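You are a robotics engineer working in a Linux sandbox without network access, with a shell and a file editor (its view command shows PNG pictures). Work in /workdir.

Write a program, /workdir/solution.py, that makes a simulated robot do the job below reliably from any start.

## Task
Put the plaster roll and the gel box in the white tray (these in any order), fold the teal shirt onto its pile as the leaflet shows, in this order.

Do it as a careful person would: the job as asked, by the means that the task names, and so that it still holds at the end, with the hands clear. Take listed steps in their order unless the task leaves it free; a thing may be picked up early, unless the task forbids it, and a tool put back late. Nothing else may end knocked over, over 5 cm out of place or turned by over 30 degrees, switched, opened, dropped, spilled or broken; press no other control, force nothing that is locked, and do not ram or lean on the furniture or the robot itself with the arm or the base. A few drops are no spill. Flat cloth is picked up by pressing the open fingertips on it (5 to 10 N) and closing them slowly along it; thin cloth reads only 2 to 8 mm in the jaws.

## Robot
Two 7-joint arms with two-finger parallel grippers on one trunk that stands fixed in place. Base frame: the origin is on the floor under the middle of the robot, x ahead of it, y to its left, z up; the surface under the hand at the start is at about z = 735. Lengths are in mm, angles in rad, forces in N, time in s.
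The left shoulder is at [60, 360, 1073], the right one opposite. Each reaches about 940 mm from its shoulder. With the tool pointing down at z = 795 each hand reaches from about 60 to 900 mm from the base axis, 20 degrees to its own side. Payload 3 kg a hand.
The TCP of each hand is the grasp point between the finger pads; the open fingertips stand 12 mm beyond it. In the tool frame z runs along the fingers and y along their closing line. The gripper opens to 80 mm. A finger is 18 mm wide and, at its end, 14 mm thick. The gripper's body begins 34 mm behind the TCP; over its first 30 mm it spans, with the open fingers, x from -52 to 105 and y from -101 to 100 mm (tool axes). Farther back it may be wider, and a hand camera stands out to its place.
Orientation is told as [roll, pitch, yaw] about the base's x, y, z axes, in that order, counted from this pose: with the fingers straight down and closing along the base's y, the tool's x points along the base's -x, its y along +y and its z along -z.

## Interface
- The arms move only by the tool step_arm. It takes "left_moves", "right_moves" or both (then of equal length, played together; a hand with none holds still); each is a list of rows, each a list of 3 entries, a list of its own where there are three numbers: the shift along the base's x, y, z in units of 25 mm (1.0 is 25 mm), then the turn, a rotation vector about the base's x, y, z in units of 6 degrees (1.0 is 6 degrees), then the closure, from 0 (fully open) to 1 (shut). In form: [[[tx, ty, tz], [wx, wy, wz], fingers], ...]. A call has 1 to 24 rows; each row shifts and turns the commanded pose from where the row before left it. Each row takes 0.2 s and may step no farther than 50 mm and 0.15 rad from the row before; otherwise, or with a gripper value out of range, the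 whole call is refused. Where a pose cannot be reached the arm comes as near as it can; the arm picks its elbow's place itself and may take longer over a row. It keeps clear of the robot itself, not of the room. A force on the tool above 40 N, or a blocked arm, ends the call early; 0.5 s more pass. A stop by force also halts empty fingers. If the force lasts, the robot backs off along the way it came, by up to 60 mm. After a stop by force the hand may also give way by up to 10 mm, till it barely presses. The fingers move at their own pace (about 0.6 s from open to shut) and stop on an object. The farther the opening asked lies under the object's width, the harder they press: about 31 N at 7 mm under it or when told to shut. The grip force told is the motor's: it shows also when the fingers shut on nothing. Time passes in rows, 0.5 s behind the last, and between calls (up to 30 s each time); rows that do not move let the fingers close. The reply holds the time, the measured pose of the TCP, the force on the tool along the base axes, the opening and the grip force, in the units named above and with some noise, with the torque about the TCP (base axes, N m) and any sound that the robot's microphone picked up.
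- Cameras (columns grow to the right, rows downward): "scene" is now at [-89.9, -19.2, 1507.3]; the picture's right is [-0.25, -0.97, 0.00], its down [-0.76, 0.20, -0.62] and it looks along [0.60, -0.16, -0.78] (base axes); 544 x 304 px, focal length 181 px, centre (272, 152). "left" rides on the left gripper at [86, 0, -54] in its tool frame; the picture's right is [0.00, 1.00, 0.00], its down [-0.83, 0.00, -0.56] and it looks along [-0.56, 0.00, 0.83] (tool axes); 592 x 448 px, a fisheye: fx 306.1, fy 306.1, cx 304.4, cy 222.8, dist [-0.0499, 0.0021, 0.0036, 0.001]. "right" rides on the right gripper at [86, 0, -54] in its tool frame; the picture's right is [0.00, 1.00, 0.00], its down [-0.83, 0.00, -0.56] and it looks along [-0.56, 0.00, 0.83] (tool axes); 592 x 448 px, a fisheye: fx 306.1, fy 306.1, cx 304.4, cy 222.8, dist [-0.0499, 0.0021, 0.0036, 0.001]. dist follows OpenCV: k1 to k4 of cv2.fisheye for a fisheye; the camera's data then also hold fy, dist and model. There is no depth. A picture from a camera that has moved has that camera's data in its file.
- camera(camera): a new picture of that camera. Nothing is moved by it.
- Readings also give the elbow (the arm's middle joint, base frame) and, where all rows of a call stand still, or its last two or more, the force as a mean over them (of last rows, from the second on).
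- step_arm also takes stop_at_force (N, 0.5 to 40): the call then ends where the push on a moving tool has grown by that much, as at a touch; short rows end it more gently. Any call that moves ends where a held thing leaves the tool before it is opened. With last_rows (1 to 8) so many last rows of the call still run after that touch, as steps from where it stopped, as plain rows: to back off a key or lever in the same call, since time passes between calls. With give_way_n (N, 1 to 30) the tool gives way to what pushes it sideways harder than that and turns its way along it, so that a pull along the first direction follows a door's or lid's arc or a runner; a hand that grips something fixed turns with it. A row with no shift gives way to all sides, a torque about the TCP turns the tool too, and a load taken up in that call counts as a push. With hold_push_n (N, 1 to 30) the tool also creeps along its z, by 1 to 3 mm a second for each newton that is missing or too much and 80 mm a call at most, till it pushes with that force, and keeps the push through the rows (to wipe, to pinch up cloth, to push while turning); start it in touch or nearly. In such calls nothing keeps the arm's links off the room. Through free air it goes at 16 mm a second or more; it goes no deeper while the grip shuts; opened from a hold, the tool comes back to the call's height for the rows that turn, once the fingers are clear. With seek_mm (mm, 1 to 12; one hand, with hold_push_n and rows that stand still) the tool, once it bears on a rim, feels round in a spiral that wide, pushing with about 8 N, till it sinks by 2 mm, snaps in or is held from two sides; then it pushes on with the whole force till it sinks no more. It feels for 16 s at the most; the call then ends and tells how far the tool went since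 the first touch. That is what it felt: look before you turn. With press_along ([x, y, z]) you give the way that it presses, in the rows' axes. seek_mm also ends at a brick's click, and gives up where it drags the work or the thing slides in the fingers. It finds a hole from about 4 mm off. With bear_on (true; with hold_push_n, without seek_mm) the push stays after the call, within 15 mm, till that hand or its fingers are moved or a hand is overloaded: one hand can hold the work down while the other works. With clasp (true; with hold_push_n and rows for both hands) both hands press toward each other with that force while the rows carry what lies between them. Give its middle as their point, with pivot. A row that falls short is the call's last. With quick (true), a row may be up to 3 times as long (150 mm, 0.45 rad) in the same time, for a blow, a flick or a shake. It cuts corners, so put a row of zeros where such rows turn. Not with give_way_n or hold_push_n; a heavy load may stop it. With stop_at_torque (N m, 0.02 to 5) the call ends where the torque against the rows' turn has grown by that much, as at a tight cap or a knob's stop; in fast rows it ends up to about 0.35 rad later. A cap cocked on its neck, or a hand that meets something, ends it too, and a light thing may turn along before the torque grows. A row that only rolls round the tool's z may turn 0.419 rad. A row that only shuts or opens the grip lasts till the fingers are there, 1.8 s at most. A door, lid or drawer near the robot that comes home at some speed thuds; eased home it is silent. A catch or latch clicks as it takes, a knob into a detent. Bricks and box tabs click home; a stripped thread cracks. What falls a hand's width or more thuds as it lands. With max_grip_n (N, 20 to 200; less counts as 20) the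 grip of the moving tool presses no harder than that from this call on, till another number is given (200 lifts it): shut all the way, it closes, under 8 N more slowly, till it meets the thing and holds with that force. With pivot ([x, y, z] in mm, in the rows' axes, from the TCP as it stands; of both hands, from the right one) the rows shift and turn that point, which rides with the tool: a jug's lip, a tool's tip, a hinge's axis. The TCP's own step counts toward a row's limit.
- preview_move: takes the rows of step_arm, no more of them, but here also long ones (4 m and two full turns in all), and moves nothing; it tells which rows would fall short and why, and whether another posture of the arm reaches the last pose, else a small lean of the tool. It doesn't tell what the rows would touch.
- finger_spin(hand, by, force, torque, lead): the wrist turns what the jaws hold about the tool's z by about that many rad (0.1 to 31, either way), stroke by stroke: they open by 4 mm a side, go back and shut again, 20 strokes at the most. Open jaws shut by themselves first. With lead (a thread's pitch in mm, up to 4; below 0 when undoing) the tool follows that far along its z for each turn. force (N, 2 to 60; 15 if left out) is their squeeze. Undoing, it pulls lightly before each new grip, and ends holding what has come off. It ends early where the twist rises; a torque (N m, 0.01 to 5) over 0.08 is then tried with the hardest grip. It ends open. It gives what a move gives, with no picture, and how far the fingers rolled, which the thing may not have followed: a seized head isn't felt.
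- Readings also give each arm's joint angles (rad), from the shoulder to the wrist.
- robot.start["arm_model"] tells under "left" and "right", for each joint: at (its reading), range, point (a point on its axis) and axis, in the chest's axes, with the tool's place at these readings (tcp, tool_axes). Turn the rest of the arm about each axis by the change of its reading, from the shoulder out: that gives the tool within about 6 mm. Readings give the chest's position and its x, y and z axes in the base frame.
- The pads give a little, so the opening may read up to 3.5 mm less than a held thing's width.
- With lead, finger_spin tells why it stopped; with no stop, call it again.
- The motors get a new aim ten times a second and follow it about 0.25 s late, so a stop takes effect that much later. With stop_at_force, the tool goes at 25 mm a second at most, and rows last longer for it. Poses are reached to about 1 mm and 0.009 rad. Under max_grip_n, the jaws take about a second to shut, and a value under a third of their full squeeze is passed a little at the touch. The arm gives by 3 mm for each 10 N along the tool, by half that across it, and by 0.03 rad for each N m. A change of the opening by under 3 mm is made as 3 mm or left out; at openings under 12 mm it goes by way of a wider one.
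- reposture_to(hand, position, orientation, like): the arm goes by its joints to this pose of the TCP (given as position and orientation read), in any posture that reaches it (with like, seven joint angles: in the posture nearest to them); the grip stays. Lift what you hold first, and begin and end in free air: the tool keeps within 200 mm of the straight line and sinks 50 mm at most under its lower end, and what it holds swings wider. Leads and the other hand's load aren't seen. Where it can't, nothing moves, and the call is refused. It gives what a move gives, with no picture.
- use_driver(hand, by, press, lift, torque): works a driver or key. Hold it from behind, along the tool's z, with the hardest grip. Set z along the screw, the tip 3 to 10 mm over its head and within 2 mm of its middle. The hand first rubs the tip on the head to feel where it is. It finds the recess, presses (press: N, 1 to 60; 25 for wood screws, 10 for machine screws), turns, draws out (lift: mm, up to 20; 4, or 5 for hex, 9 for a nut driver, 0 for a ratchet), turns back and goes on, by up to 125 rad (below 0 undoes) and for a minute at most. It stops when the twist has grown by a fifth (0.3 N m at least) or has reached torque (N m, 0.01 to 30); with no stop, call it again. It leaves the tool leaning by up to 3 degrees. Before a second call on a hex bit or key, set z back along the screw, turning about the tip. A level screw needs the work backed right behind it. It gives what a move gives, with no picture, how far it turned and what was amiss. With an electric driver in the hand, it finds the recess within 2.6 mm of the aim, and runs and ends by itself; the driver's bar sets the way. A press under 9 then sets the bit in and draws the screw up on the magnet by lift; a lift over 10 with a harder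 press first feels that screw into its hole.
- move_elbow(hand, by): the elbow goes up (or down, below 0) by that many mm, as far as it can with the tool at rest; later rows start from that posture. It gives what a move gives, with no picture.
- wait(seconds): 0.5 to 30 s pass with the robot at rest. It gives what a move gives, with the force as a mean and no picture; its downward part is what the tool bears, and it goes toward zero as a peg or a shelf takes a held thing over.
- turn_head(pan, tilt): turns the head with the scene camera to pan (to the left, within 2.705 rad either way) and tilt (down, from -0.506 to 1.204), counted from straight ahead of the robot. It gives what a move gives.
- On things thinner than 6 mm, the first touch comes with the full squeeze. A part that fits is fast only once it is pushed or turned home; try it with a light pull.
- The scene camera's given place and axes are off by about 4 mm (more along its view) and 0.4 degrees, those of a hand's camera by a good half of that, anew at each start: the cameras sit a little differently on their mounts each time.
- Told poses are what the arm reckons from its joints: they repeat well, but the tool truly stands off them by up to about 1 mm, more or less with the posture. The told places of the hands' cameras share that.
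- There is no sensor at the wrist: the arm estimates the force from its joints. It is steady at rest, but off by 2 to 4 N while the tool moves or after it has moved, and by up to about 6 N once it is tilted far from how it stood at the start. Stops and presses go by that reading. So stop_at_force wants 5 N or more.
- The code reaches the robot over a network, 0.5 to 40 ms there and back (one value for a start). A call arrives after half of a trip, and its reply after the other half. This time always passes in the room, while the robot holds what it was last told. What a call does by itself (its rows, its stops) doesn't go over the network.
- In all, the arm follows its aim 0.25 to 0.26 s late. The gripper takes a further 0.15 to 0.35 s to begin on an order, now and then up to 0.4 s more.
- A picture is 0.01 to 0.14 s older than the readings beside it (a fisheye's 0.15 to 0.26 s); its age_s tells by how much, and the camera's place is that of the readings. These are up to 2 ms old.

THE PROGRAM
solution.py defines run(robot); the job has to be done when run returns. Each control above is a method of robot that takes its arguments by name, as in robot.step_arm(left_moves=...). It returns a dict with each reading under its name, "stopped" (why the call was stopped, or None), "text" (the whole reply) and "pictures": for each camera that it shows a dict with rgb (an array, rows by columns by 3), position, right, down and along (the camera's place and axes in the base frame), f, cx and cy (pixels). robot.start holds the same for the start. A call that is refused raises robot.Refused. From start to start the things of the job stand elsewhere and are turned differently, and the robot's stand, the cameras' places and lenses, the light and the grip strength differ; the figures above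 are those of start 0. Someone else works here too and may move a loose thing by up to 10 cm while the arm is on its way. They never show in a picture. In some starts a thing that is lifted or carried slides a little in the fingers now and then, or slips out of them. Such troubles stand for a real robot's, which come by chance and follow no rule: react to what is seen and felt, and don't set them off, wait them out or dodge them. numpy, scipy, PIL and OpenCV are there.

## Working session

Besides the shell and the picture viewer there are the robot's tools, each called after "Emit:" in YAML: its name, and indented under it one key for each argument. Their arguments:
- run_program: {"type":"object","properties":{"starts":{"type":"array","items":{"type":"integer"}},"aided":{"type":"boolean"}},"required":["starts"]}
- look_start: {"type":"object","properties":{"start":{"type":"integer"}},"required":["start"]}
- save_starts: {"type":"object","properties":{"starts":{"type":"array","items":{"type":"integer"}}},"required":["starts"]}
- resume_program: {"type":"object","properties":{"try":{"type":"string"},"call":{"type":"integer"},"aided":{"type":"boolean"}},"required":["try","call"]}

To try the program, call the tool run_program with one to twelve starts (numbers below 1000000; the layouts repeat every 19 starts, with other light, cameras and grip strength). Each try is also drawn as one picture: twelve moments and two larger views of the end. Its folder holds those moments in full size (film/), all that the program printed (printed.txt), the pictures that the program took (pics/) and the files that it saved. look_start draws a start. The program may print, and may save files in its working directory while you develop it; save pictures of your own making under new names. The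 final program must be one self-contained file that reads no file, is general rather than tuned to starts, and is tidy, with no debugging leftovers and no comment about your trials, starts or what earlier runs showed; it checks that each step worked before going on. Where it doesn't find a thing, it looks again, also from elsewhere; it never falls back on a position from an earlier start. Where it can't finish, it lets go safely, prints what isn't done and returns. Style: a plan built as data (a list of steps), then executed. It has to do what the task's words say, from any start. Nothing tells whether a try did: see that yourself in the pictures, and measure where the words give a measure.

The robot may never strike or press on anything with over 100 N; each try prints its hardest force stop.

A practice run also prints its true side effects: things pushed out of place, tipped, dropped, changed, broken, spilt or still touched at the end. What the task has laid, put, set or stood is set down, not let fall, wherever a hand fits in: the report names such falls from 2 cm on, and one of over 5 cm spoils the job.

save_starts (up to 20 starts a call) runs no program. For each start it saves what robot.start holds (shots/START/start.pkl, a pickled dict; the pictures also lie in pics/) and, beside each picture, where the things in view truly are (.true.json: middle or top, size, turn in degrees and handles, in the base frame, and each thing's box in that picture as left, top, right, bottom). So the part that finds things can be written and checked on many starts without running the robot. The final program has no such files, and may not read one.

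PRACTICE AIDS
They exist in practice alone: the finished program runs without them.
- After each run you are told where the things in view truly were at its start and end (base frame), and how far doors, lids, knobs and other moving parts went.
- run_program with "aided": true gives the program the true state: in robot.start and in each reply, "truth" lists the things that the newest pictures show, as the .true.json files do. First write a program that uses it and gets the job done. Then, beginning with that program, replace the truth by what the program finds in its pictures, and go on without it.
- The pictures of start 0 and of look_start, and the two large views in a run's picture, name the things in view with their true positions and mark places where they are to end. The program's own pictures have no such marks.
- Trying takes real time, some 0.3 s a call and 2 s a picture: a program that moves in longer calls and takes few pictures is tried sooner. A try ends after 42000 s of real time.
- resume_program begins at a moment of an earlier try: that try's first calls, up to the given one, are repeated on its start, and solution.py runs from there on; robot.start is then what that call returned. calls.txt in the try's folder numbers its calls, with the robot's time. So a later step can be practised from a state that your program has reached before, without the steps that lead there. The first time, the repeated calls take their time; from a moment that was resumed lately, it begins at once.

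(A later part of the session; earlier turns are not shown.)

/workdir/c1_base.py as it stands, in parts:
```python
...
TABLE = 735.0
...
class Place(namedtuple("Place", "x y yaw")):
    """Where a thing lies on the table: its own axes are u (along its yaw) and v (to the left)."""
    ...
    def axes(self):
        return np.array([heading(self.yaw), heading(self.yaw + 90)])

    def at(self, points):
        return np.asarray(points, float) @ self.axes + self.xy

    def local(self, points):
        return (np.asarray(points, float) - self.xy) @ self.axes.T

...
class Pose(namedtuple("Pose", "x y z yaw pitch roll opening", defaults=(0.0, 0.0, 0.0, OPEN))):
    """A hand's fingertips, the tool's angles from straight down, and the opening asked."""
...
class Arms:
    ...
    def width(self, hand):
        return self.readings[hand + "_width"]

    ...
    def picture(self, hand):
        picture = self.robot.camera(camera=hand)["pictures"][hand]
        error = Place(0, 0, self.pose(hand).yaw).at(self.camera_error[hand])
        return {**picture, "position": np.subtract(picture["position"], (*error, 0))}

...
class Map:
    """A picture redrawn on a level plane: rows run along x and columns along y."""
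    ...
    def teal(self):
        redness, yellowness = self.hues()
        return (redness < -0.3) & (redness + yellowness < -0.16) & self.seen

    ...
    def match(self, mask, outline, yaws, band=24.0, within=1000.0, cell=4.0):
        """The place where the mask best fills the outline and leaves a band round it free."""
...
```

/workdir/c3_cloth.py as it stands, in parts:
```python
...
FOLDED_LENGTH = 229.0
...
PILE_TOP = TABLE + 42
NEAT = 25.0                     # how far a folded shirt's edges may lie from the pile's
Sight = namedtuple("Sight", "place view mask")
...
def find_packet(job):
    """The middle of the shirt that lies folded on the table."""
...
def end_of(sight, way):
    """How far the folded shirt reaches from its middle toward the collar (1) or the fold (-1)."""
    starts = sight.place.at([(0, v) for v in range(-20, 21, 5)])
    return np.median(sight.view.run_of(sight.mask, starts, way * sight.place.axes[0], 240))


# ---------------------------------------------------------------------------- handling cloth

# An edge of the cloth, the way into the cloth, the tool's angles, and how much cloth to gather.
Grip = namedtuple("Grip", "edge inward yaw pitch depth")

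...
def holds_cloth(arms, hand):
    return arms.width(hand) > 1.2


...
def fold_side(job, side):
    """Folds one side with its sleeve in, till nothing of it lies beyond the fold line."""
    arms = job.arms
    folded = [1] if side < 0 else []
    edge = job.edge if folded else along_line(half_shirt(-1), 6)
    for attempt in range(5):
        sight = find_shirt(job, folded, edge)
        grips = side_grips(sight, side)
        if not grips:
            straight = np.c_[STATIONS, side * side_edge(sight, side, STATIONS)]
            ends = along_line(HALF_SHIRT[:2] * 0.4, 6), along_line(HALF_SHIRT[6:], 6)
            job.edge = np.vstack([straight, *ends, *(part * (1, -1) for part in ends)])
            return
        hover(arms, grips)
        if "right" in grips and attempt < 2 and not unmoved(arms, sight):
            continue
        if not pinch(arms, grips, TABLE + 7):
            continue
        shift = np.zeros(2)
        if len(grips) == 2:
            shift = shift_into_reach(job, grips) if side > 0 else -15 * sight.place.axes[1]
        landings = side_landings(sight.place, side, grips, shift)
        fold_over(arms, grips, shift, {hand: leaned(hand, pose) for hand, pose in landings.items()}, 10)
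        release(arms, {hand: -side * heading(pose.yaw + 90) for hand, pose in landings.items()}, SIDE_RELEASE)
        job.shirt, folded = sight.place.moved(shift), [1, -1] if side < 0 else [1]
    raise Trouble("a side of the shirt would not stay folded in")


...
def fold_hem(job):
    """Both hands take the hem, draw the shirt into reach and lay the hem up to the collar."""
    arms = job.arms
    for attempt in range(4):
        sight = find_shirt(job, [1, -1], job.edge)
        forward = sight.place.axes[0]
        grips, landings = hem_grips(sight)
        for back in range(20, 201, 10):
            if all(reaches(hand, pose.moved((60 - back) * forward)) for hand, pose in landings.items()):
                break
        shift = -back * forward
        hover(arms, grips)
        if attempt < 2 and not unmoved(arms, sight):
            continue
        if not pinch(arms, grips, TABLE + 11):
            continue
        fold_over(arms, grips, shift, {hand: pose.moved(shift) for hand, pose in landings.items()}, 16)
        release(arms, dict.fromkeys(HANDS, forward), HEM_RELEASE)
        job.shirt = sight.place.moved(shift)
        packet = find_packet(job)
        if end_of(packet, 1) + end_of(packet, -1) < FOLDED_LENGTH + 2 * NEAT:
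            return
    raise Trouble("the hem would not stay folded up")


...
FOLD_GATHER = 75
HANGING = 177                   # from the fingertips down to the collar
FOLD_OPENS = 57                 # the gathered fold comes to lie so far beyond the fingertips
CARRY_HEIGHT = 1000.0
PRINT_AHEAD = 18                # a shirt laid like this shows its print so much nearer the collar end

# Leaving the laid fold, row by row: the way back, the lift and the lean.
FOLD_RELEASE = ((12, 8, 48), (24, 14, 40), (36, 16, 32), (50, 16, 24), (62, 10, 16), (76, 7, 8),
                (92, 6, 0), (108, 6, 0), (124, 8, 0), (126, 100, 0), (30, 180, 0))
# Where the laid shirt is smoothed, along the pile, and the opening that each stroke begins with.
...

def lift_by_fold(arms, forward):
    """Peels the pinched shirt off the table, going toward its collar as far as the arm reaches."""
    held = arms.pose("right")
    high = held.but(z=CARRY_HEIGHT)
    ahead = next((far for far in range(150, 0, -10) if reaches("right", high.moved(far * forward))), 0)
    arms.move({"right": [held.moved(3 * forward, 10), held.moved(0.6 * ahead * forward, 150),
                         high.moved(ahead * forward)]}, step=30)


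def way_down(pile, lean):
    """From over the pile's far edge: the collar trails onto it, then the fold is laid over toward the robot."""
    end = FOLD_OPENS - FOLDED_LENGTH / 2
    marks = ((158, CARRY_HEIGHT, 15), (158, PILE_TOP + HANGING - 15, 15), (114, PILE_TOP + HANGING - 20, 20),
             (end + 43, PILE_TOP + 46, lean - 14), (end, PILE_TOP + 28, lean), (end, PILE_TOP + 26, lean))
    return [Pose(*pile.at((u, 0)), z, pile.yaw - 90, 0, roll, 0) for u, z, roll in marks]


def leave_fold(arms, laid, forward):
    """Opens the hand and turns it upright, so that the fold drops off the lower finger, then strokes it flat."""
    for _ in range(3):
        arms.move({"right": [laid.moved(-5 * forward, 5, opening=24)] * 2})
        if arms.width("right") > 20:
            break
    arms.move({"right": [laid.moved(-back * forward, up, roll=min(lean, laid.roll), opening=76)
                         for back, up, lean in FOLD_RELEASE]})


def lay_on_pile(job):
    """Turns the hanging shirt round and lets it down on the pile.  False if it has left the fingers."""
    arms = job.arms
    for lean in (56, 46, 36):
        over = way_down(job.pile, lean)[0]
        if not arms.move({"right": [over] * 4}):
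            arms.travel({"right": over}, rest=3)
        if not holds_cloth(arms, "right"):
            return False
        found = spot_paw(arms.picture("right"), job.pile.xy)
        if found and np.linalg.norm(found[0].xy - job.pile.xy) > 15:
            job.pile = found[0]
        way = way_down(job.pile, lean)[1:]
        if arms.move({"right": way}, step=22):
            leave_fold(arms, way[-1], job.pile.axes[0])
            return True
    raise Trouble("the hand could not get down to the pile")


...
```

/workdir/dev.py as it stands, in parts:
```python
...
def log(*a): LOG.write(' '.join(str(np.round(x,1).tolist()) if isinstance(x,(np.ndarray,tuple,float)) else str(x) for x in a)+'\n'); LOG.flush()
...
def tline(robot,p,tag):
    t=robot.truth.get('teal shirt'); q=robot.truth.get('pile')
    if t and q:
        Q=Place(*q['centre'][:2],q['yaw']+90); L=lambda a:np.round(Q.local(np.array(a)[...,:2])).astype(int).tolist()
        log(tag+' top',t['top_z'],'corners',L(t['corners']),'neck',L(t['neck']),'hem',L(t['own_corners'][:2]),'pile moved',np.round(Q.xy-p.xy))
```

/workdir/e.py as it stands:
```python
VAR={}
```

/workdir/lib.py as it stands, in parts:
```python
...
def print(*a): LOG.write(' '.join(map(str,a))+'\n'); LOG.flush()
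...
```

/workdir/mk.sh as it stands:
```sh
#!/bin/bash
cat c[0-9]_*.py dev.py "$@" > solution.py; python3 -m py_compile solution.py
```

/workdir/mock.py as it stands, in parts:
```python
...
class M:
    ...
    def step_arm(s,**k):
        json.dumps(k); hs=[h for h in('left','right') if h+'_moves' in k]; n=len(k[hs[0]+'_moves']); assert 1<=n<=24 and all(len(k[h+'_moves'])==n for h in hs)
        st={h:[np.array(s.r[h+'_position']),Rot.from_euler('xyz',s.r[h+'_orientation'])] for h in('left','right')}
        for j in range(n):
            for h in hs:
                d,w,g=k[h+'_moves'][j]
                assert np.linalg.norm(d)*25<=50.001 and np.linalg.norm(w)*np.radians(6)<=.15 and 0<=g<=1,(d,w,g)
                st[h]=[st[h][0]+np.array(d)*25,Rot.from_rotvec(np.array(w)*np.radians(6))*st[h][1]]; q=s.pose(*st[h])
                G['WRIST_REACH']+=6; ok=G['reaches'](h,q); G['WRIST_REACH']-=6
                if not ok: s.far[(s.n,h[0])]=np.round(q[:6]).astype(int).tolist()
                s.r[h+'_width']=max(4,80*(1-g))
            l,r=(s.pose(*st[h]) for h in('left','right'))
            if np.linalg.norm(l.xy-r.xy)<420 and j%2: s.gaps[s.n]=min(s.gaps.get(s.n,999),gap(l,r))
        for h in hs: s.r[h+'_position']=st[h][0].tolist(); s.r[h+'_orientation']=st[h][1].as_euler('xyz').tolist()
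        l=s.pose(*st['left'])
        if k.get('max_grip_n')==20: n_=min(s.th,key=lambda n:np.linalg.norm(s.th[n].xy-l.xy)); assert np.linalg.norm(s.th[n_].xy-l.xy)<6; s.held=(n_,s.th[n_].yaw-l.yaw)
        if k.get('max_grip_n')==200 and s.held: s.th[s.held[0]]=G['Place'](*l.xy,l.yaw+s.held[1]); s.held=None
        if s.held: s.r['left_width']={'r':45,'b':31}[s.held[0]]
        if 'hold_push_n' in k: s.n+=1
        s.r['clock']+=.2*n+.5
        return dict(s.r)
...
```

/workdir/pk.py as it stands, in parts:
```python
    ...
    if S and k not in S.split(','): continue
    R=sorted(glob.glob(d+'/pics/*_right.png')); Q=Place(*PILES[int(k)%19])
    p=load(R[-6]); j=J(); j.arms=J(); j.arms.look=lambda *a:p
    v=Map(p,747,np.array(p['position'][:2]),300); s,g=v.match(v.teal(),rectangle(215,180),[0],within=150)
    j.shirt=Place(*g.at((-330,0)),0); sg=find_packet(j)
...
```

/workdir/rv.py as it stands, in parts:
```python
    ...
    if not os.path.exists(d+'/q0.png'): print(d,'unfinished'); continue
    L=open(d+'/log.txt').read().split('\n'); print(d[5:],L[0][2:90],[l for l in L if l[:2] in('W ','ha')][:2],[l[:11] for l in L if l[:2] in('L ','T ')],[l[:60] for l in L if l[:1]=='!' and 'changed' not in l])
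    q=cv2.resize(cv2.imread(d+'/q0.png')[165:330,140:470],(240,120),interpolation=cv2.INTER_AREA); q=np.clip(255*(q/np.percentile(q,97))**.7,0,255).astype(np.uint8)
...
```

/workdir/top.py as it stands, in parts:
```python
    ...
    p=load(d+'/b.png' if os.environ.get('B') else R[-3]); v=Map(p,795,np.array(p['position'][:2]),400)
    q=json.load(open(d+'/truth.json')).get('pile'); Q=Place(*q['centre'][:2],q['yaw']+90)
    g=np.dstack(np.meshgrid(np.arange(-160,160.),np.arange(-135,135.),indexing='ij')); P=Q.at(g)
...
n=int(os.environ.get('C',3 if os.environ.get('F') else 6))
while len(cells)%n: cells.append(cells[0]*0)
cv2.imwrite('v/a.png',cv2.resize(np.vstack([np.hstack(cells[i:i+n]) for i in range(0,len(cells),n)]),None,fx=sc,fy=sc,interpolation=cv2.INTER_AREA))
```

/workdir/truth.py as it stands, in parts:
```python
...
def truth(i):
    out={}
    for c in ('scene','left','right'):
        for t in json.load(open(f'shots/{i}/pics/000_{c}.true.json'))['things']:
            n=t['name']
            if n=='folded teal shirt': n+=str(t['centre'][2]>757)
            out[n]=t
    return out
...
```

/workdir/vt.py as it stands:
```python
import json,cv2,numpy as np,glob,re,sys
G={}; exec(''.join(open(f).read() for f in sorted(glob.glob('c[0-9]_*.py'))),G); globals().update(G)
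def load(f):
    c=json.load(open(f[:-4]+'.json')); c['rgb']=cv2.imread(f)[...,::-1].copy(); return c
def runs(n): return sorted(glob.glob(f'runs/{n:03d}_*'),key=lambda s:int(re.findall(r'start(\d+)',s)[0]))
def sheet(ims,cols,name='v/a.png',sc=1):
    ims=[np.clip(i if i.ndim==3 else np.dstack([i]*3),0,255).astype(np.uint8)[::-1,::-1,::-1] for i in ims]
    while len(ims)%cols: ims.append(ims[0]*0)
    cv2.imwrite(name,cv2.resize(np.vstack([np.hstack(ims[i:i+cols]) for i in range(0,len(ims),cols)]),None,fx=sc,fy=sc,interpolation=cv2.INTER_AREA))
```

View /workdir/v/a.png

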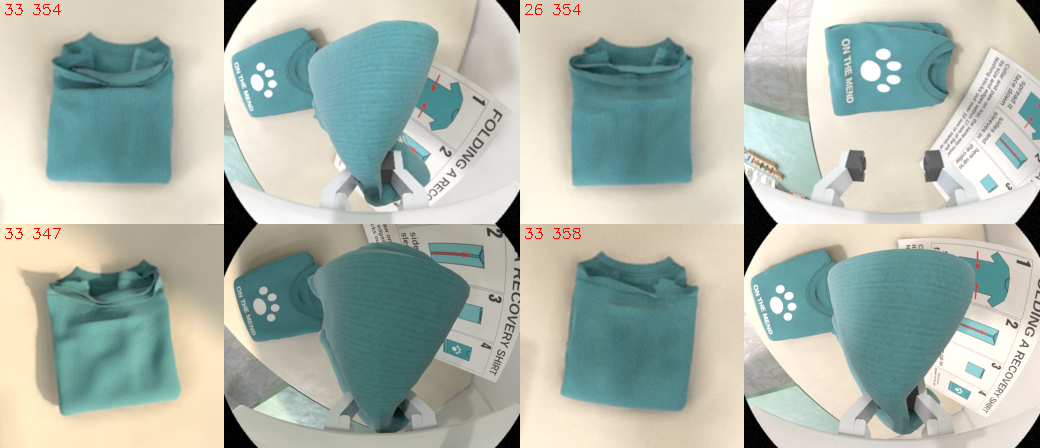

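```bash
cd /workdir && cat > hw.py <<'E'
from vt import *
import ast
for run in map(int,sys.argv[1:]):
  for d in runs(run):
    L=open(d+'/log.txt').read().split('\n'); q=json.load(open(d+'/truth.json')).get('pile'); Q=Place(*q['centre'][:2],q['yaw']+90)
    W=[float(l.split()[1]) for l in L if re.match(r'W [\d.]+$',l) and float(l.split()[1])<20]
    Z=[(i,ast.literal_eval(l[l.index('{'):])) for i,l in enumerate(L) if l.startswith('Z')]
    h=[(i,z) for i,z in Z if z['top_z']>1000]
    if not h: continue
    i,z=h[-1]; after=[y for j,y in Z if j>i]
    ext=ast.literal_eval([l for l in L if 'ext' in l][0].split('ext')[1])
    print(run,d[-3:],'w',W[-1],'L',int(ext[0][1]-ext[0][0]),'hang c',int(z['centre'][2]),'neck z',int(z['neck'][2]),'neck z+L',int(z['neck'][2]+ext[0][1]-ext[0][0]),'hem z',[int(c[2]) for c in z['own_corners'][:2]],'neck u',[int(Q.local(y['neck'][:2])[0]) for y in after[:3]])
E
python3 hw.py 26 33
```

```text
26 327 w 9.4 L 224 hang c 946 neck z 839 neck z+L 1063 hem z [849, 854] neck u [110, 112, 51]
26 335 w 11.0 L 216 hang c 951 neck z 842 neck z+L 1058 hem z [851, 859] neck u [105, 100, 100]
26 338 w 9.0 L 223 hang c 951 neck z 835 neck z+L 1058 hem z [860, 858] neck u [109, 106, 106]
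26 342 w 8.9 L 214 hang c 953 neck z 840 neck z+L 1054 hem z [857, 858] neck u [110, 108, 28]
26 343 w 9.0 L 216 hang c 952 neck z 833 neck z+L 1049 hem z [851, 856] neck u [109, 108, 108]
26 347 w 7.7 L 208 hang c 947 neck z 811 neck z+L 1019 hem z [857, 850] neck u [121, 120, 45]
26 350 w 9.1 L 230 hang c 949 neck z 827 neck z+L 1057 hem z [869, 870] neck u [121, 116, 47]
26 354 w 9.0 L 215 hang c 957 neck z 836 neck z+L 1051 hem z [857, 867] neck u [104, 100, 99]
26 355 w 10.1 L 217 hang c 948 neck z 835 neck z+L 1052 hem z [845, 853] neck u [114, 111, 109]
26 358 w 8.7 L 227 hang c 950 neck z 834 neck z+L 1061 hem z [869, 864] neck u [114, 114, 83]
26 359 w 9.4 L 221 hang c 949 neck z 844 neck z+L 1065 hem z [852, 861] neck u [108, 107, 28]
26 360 w 8.2 L 240 hang c 937 neck z 811 neck z+L 1051 hem z [856, 860] neck u [123, 122, 123]
33 327 w 9.1 L 219 hang c 950 neck z 840 neck z+L 1059 hem z [848, 858] neck u [97, 96, 96]
33 335 w 9.9 L 218 hang c 947 neck z 838 neck z+L 1056 hem z [861, 855] neck u [98, 98, 98]
33 338 w 10.7 L 216 hang c 955 neck z 844 neck z+L 1060 hem z [861, 862] neck u [91, 89, 89]
33 342 w 9.6 L 212 hang c 957 neck z 849 neck z+L 1061 hem z [850, 868] neck u [100, 100, 100]
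33 343 w 10.5 L 210 hang c 951 neck z 840 neck z+L 1050 hem z [858, 853] neck u [97, 97, 97]
33 347 w 10.0 L 210 hang c 959 neck z 849 neck z+L 1059 hem z [858, 870] neck u [80, 81, 81]
33 350 w 9.1 L 229 hang c 950 neck z 828 neck z+L 1057 hem z [864, 874] neck u [106, 106, 106]
33 354 w 6.4 L 218 hang c 935 neck z 806 neck z+L 1024 hem z [842, 839] neck u [120, 120, 127]
33 355 w 11.3 L 217 hang c 955 neck z 846 neck z+L 1063 hem z [854, 865] neck u [91, 89, 89]
33 358 w 8.7 L 224 hang c 945 neck z 828 neck z+L 1052 hem z [855, 857] neck u [111, 109, 109]
33 359 w 10.4 L 220 hang c 949 neck z 841 neck z+L 1061 hem z [855, 861] neck u [95, 99, 99]
33 360 w 8.9 L 231 hang c 947 neck z 825 neck z+L 1056 hem z [863, 871] neck u [107, 106, 106]
```

```bash
cd /workdir && cat pk.py | head -30; python3 - <<'E'
from vt import *
import ast
for d in runs(33):
    L=open(d+'/log.txt').read().split('\n'); l=[l for l in L if 'ext' in l][0]; P=Place(*ast.literal_eval(l[2:l.index(' ext')])); ext=ast.literal_eval(l.split('ext')[1])
    R=[load(f) for f in sorted(glob.glob(d+'/pics/*_right.png'))[1:]]
    c=[p for p in R if abs(p['right'][1])>.95 and np.linalg.norm(np.array(p['position'][:2])-P.xy)<140 and 1020<p['position'][2]<1115]
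    v=Map(c[0],TABLE+12,P.xy,250); S=Sight(P,v,v.teal())
    print(d[-3:],len(c),ext[0],end_of(S,-1),end_of(S,1),'L',ext[0][1]-ext[0][0],end_of(S,-1)+end_of(S,1))
E
```

```text
# packet on the table (with pinch line), laid before smoothing, final
from vt import *
import os
exec(open('top2.py').read().split('\n')[3])
class J: pass
cols=[]; S=os.environ.get('S')
def crop(v,Q):
    g=np.dstack(np.meshgrid(np.arange(-150,150.),np.arange(-125,125.),indexing='ij')); P=Q.at(g)
    im=np.dstack([v.sample(v.rgb[...,c],P) for c in range(3)]); im=np.clip(255*(im/np.percentile(im,97)*.9)**.7,0,255).astype(np.uint8).copy()
    cv2.rectangle(im,(125-94,150-114),(125+94,150+114),(255,0,0),1); cv2.line(im,(125,0),(125,300),(255,255,0),1)
    return im[::-1,::-1,::-1].copy()
def edges(v,Q):
    P=Q.local(v.points(v.teal())); P=P[(abs(P)<150).all(1)]; lo,hi=np.percentile(P,[.05,99.95],axis=0)
    c=[(lambda a:(a.max()+a.min())/2)(P[abs(P[:,0]-u)<2][:,1]) for u in(-90,0,60)]
    return 'u %4d %4d v %4d %4d c %3d %3d %3d'%(lo[0],hi[0],lo[1],hi[1],*c)
for d in runs(int(sys.argv[1])):
    k=re.findall(r'start(\d+)',d)[0]
    if S and k not in S.split(','): continue
    R=sorted(glob.glob(d+'/pics/*_right.png')); Q=Place(*PILES[int(k)%19])
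    p=load(R[-6]); j=J(); j.arms=J(); j.arms.look=lambda *a:p
    v=Map(p,747,np.array(p['position'][:2]),300); s,g=v.match(v.teal(),rectangle(215,180),[0],within=150)
    j.shirt=Place(*g.at((-330,0)),0); sg=find_packet(j)
    a,b=(Map(load(R[i]),790,Q.xy,300) for i in(-3,-1))
    print(k,'yaw %3d'%sg.place.yaw,edges(sg.view,sg.place),'| laid',edges(a,Q),'| end',edges(b,Q))
    im=np.vstack([crop(sg.view,sg.place),crop(a,Q),crop(b,Q)]); cv2.putText(im,k,(3,14),0,.5,(0,0,255),1); cols.append(im)
sc=float(os.environ.get('SC',.8)); cv2.imwrite('v/a.png',cv2.resize(np.hstack(cols[:6]),None,fx=sc,fy=sc,interpolation=cv2.INTER_AREA))
327 2 [-109.0, 110.0] 110.5 101.5 L 219.0 212.0
335 2 [-106.0, 112.0] 106.5 103.5 L 218.0 210.0
338 2 [-109.0, 107.0] 110.5 97.5 L 216.0 208.0
342 2 [-104.0, 108.0] 105.5 99.5 L 212.0 205.0
343 2 [-105.0, 105.0] 105.5 98.5 L 210.0 204.0
347 2 [-108.0, 102.0] 108.5 93.5 L 210.0 202.0
350 2 [-112.0, 117.0] 112.5 108.5 L 229.0 221.0
354 2 [-108.0, 110.0] 107.5 101.5 L 218.0 209.0
355 2 [-109.0, 108.0] 108.5 99.5 L 217.0 208.0
358 2 [-108.0, 116.0] 108.5 106.5 L 224.0 215.0
359 2 [-107.0, 113.0] 107.5 105.5 L 220.0 213.0
360 2 [-114.0, 117.0] 114.5 108.5 L 231.0 223.0
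```

```bash
cd /workdir && python3 - <<'E'
s=open('c3_cloth.py').read()
def rep(a,b):
    global s
    assert s.count(a)==1,a
    s=s.replace(a,b)
rep('''HANGING = 177                   # from the fingertips down to the collar
FOLD_OPENS = 57                 # the gathered fold comes to lie so far beyond the fingertips
''','''FULL_PINCH = 8.0                # the jaws read less where some layers have slid out under a fingertip
TAKEN_UP = 34                   # the pinched shirt hangs so much shorter than it lay
FOLD_OPENS = 58                 # the gathered fold comes to lie so far beyond the fingertips
''')
rep('''# Leaving the laid fold, row by row''','''# Undoing a pinch, in the rows of a release.
UNGATHER = ((20, 0, 2), (40, 0, 4), (60, 0, 6), (78, 0, 8), (78, 0, 8), (78, 0, 8), (78, 0, 60))
# Leaving the laid fold, row by row''')
a=s.index('def way_down'); b=s.index('def leave_fold')
s=s[:a]+'''def way_down(pile, length, lean):
    """From beyond the pile's far edge: the collar trails onto it, then the fold is laid over toward the robot."""
    touching, end = PILE_TOP + length - TAKEN_UP, FOLD_OPENS - length / 2
    marks = ((158, CARRY_HEIGHT, 15), (158, touching - 15, 15), (114, touching - 20, 20),
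             (end + 43, PILE_TOP + 46, lean - 12), (end, PILE_TOP + 29, lean), (end, PILE_TOP + 27, lean))
    return [Pose(*pile.at((u, 0)), z, pile.yaw - 90, 0, roll, 0) for u, z, roll in marks]


'''+s[b:]
rep('def lay_on_pile(job):','def lay_on_pile(job, length):')
rep('for lean in (56, 46, 36):','for lean in (52, 44, 36):')
rep('over = way_down(job.pile, lean)[0]','over = way_down(job.pile, length, lean)[0]')
rep('way = way_down(job.pile, lean)[1:]','way = way_down(job.pile, length, lean)[1:]')
rep('''    for attempt in range(4):
        sight = find_packet(job)
''','''    for attempt in range(5):
        sight = find_packet(job)
''')
rep('''        lift_by_fold(arms, forward)
        if holds_cloth(arms, "right") and lay_on_pile(job):
''','''        if attempt < 2 and arms.width("right") < FULL_PINCH:
            release(arms, {"right": -forward}, UNGATHER)
            continue
        lift_by_fold(arms, forward)
        if holds_cloth(arms, "right") and lay_on_pile(job, np.clip(length_of(sight), 200, 235)):
''')
rep('''        packet = find_packet(job)
        if end_of(packet, 1) + end_of(packet, -1) < FOLDED_LENGTH + 2 * NEAT:
''','''        if length_of(find_packet(job)) < FOLDED_LENGTH + 2 * NEAT:
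''')
rep('''way * sight.place.axes[0], 240))

''','''way * sight.place.axes[0], 240))


def length_of(sight):
    return end_of(sight, 1) + end_of(sight, -1)

''')
rep('FOLD_RELEASE = ((12, 8, 48), (24, 14, 40), (36, 16, 32), (50, 16, 24), (62, 10, 16), (76, 7, 8),\n                (92, 6, 0), (108, 6, 0), (124, 8, 0), (126, 100, 0), (30, 180, 0))',
    'FOLD_RELEASE = ((10, 8, 46), (22, 13, 39), (36, 15, 32), (50, 15, 24), (62, 9, 16), (76, 6, 8),\n                (92, 5, 0), (108, 5, 0), (124, 7, 0), (126, 100, 0), (30, 180, 0))')
open('c3_cloth.py','w').write(s)
open('e.py','w').write('''VAR={k:dict(FULL_PINCH=99) for k in (361,363,365,367,369,371)}
_rel=release
def release(arms,onward,rows):
    global FULL_PINCH
    if rows is UNGATHER: FULL_PINCH=8.0; log('UNGATHER')
    _rel(arms,onward,rows)
_lf=leave_fold
def leave_fold(arms,laid,forward):
    arms.picture('right'); _lf(arms,laid,forward)
''')
E
./mk.sh e.py; grep -n "width" mock.py | cut -c1-200; sed -i "s/s.r\[h+'_width'\]=max(4,80\*(1-g))/s.r[h+'_width']=max(4 if s.n<3 else 9,80*(1-g))/" mock.py; python3 mock.py 0 5 8 17 2>&1 | tail -12; sed -i 's/while len(cells)%n/while len(cells)%n/' top.py
```

```text
28:                s.r[h+'_width']=max(4,80*(1-g))
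35:        if s.held: s.r['left_width']={'r':45,'b':31}[s.held[0]]
51:            z=766 if s.n<4 or s.r['right_width']<10 else 800; poly(s.pile.at(rect(229,189)),z,teal)
0 176s 7 30 [[-16, 95], [0, -15], [-80, 0]] {0: 78, 1: 41, 2: 50, 3: 110} 
5 177s 7 30 [[-20, 130], [0, -15], [-110, 0]] {0: 66, 1: 31, 2: 18, 3: 109} 
8 174s 7 30 [[-14, 85], [0, -15], [-70, 0]] {0: 69, 1: 46, 2: 60, 3: 109} 
17 175s 7 30 [[-20, 130], [0, -15], [-60, 0]] {0: 63, 1: 47, 2: 61, 3: 109} 
```

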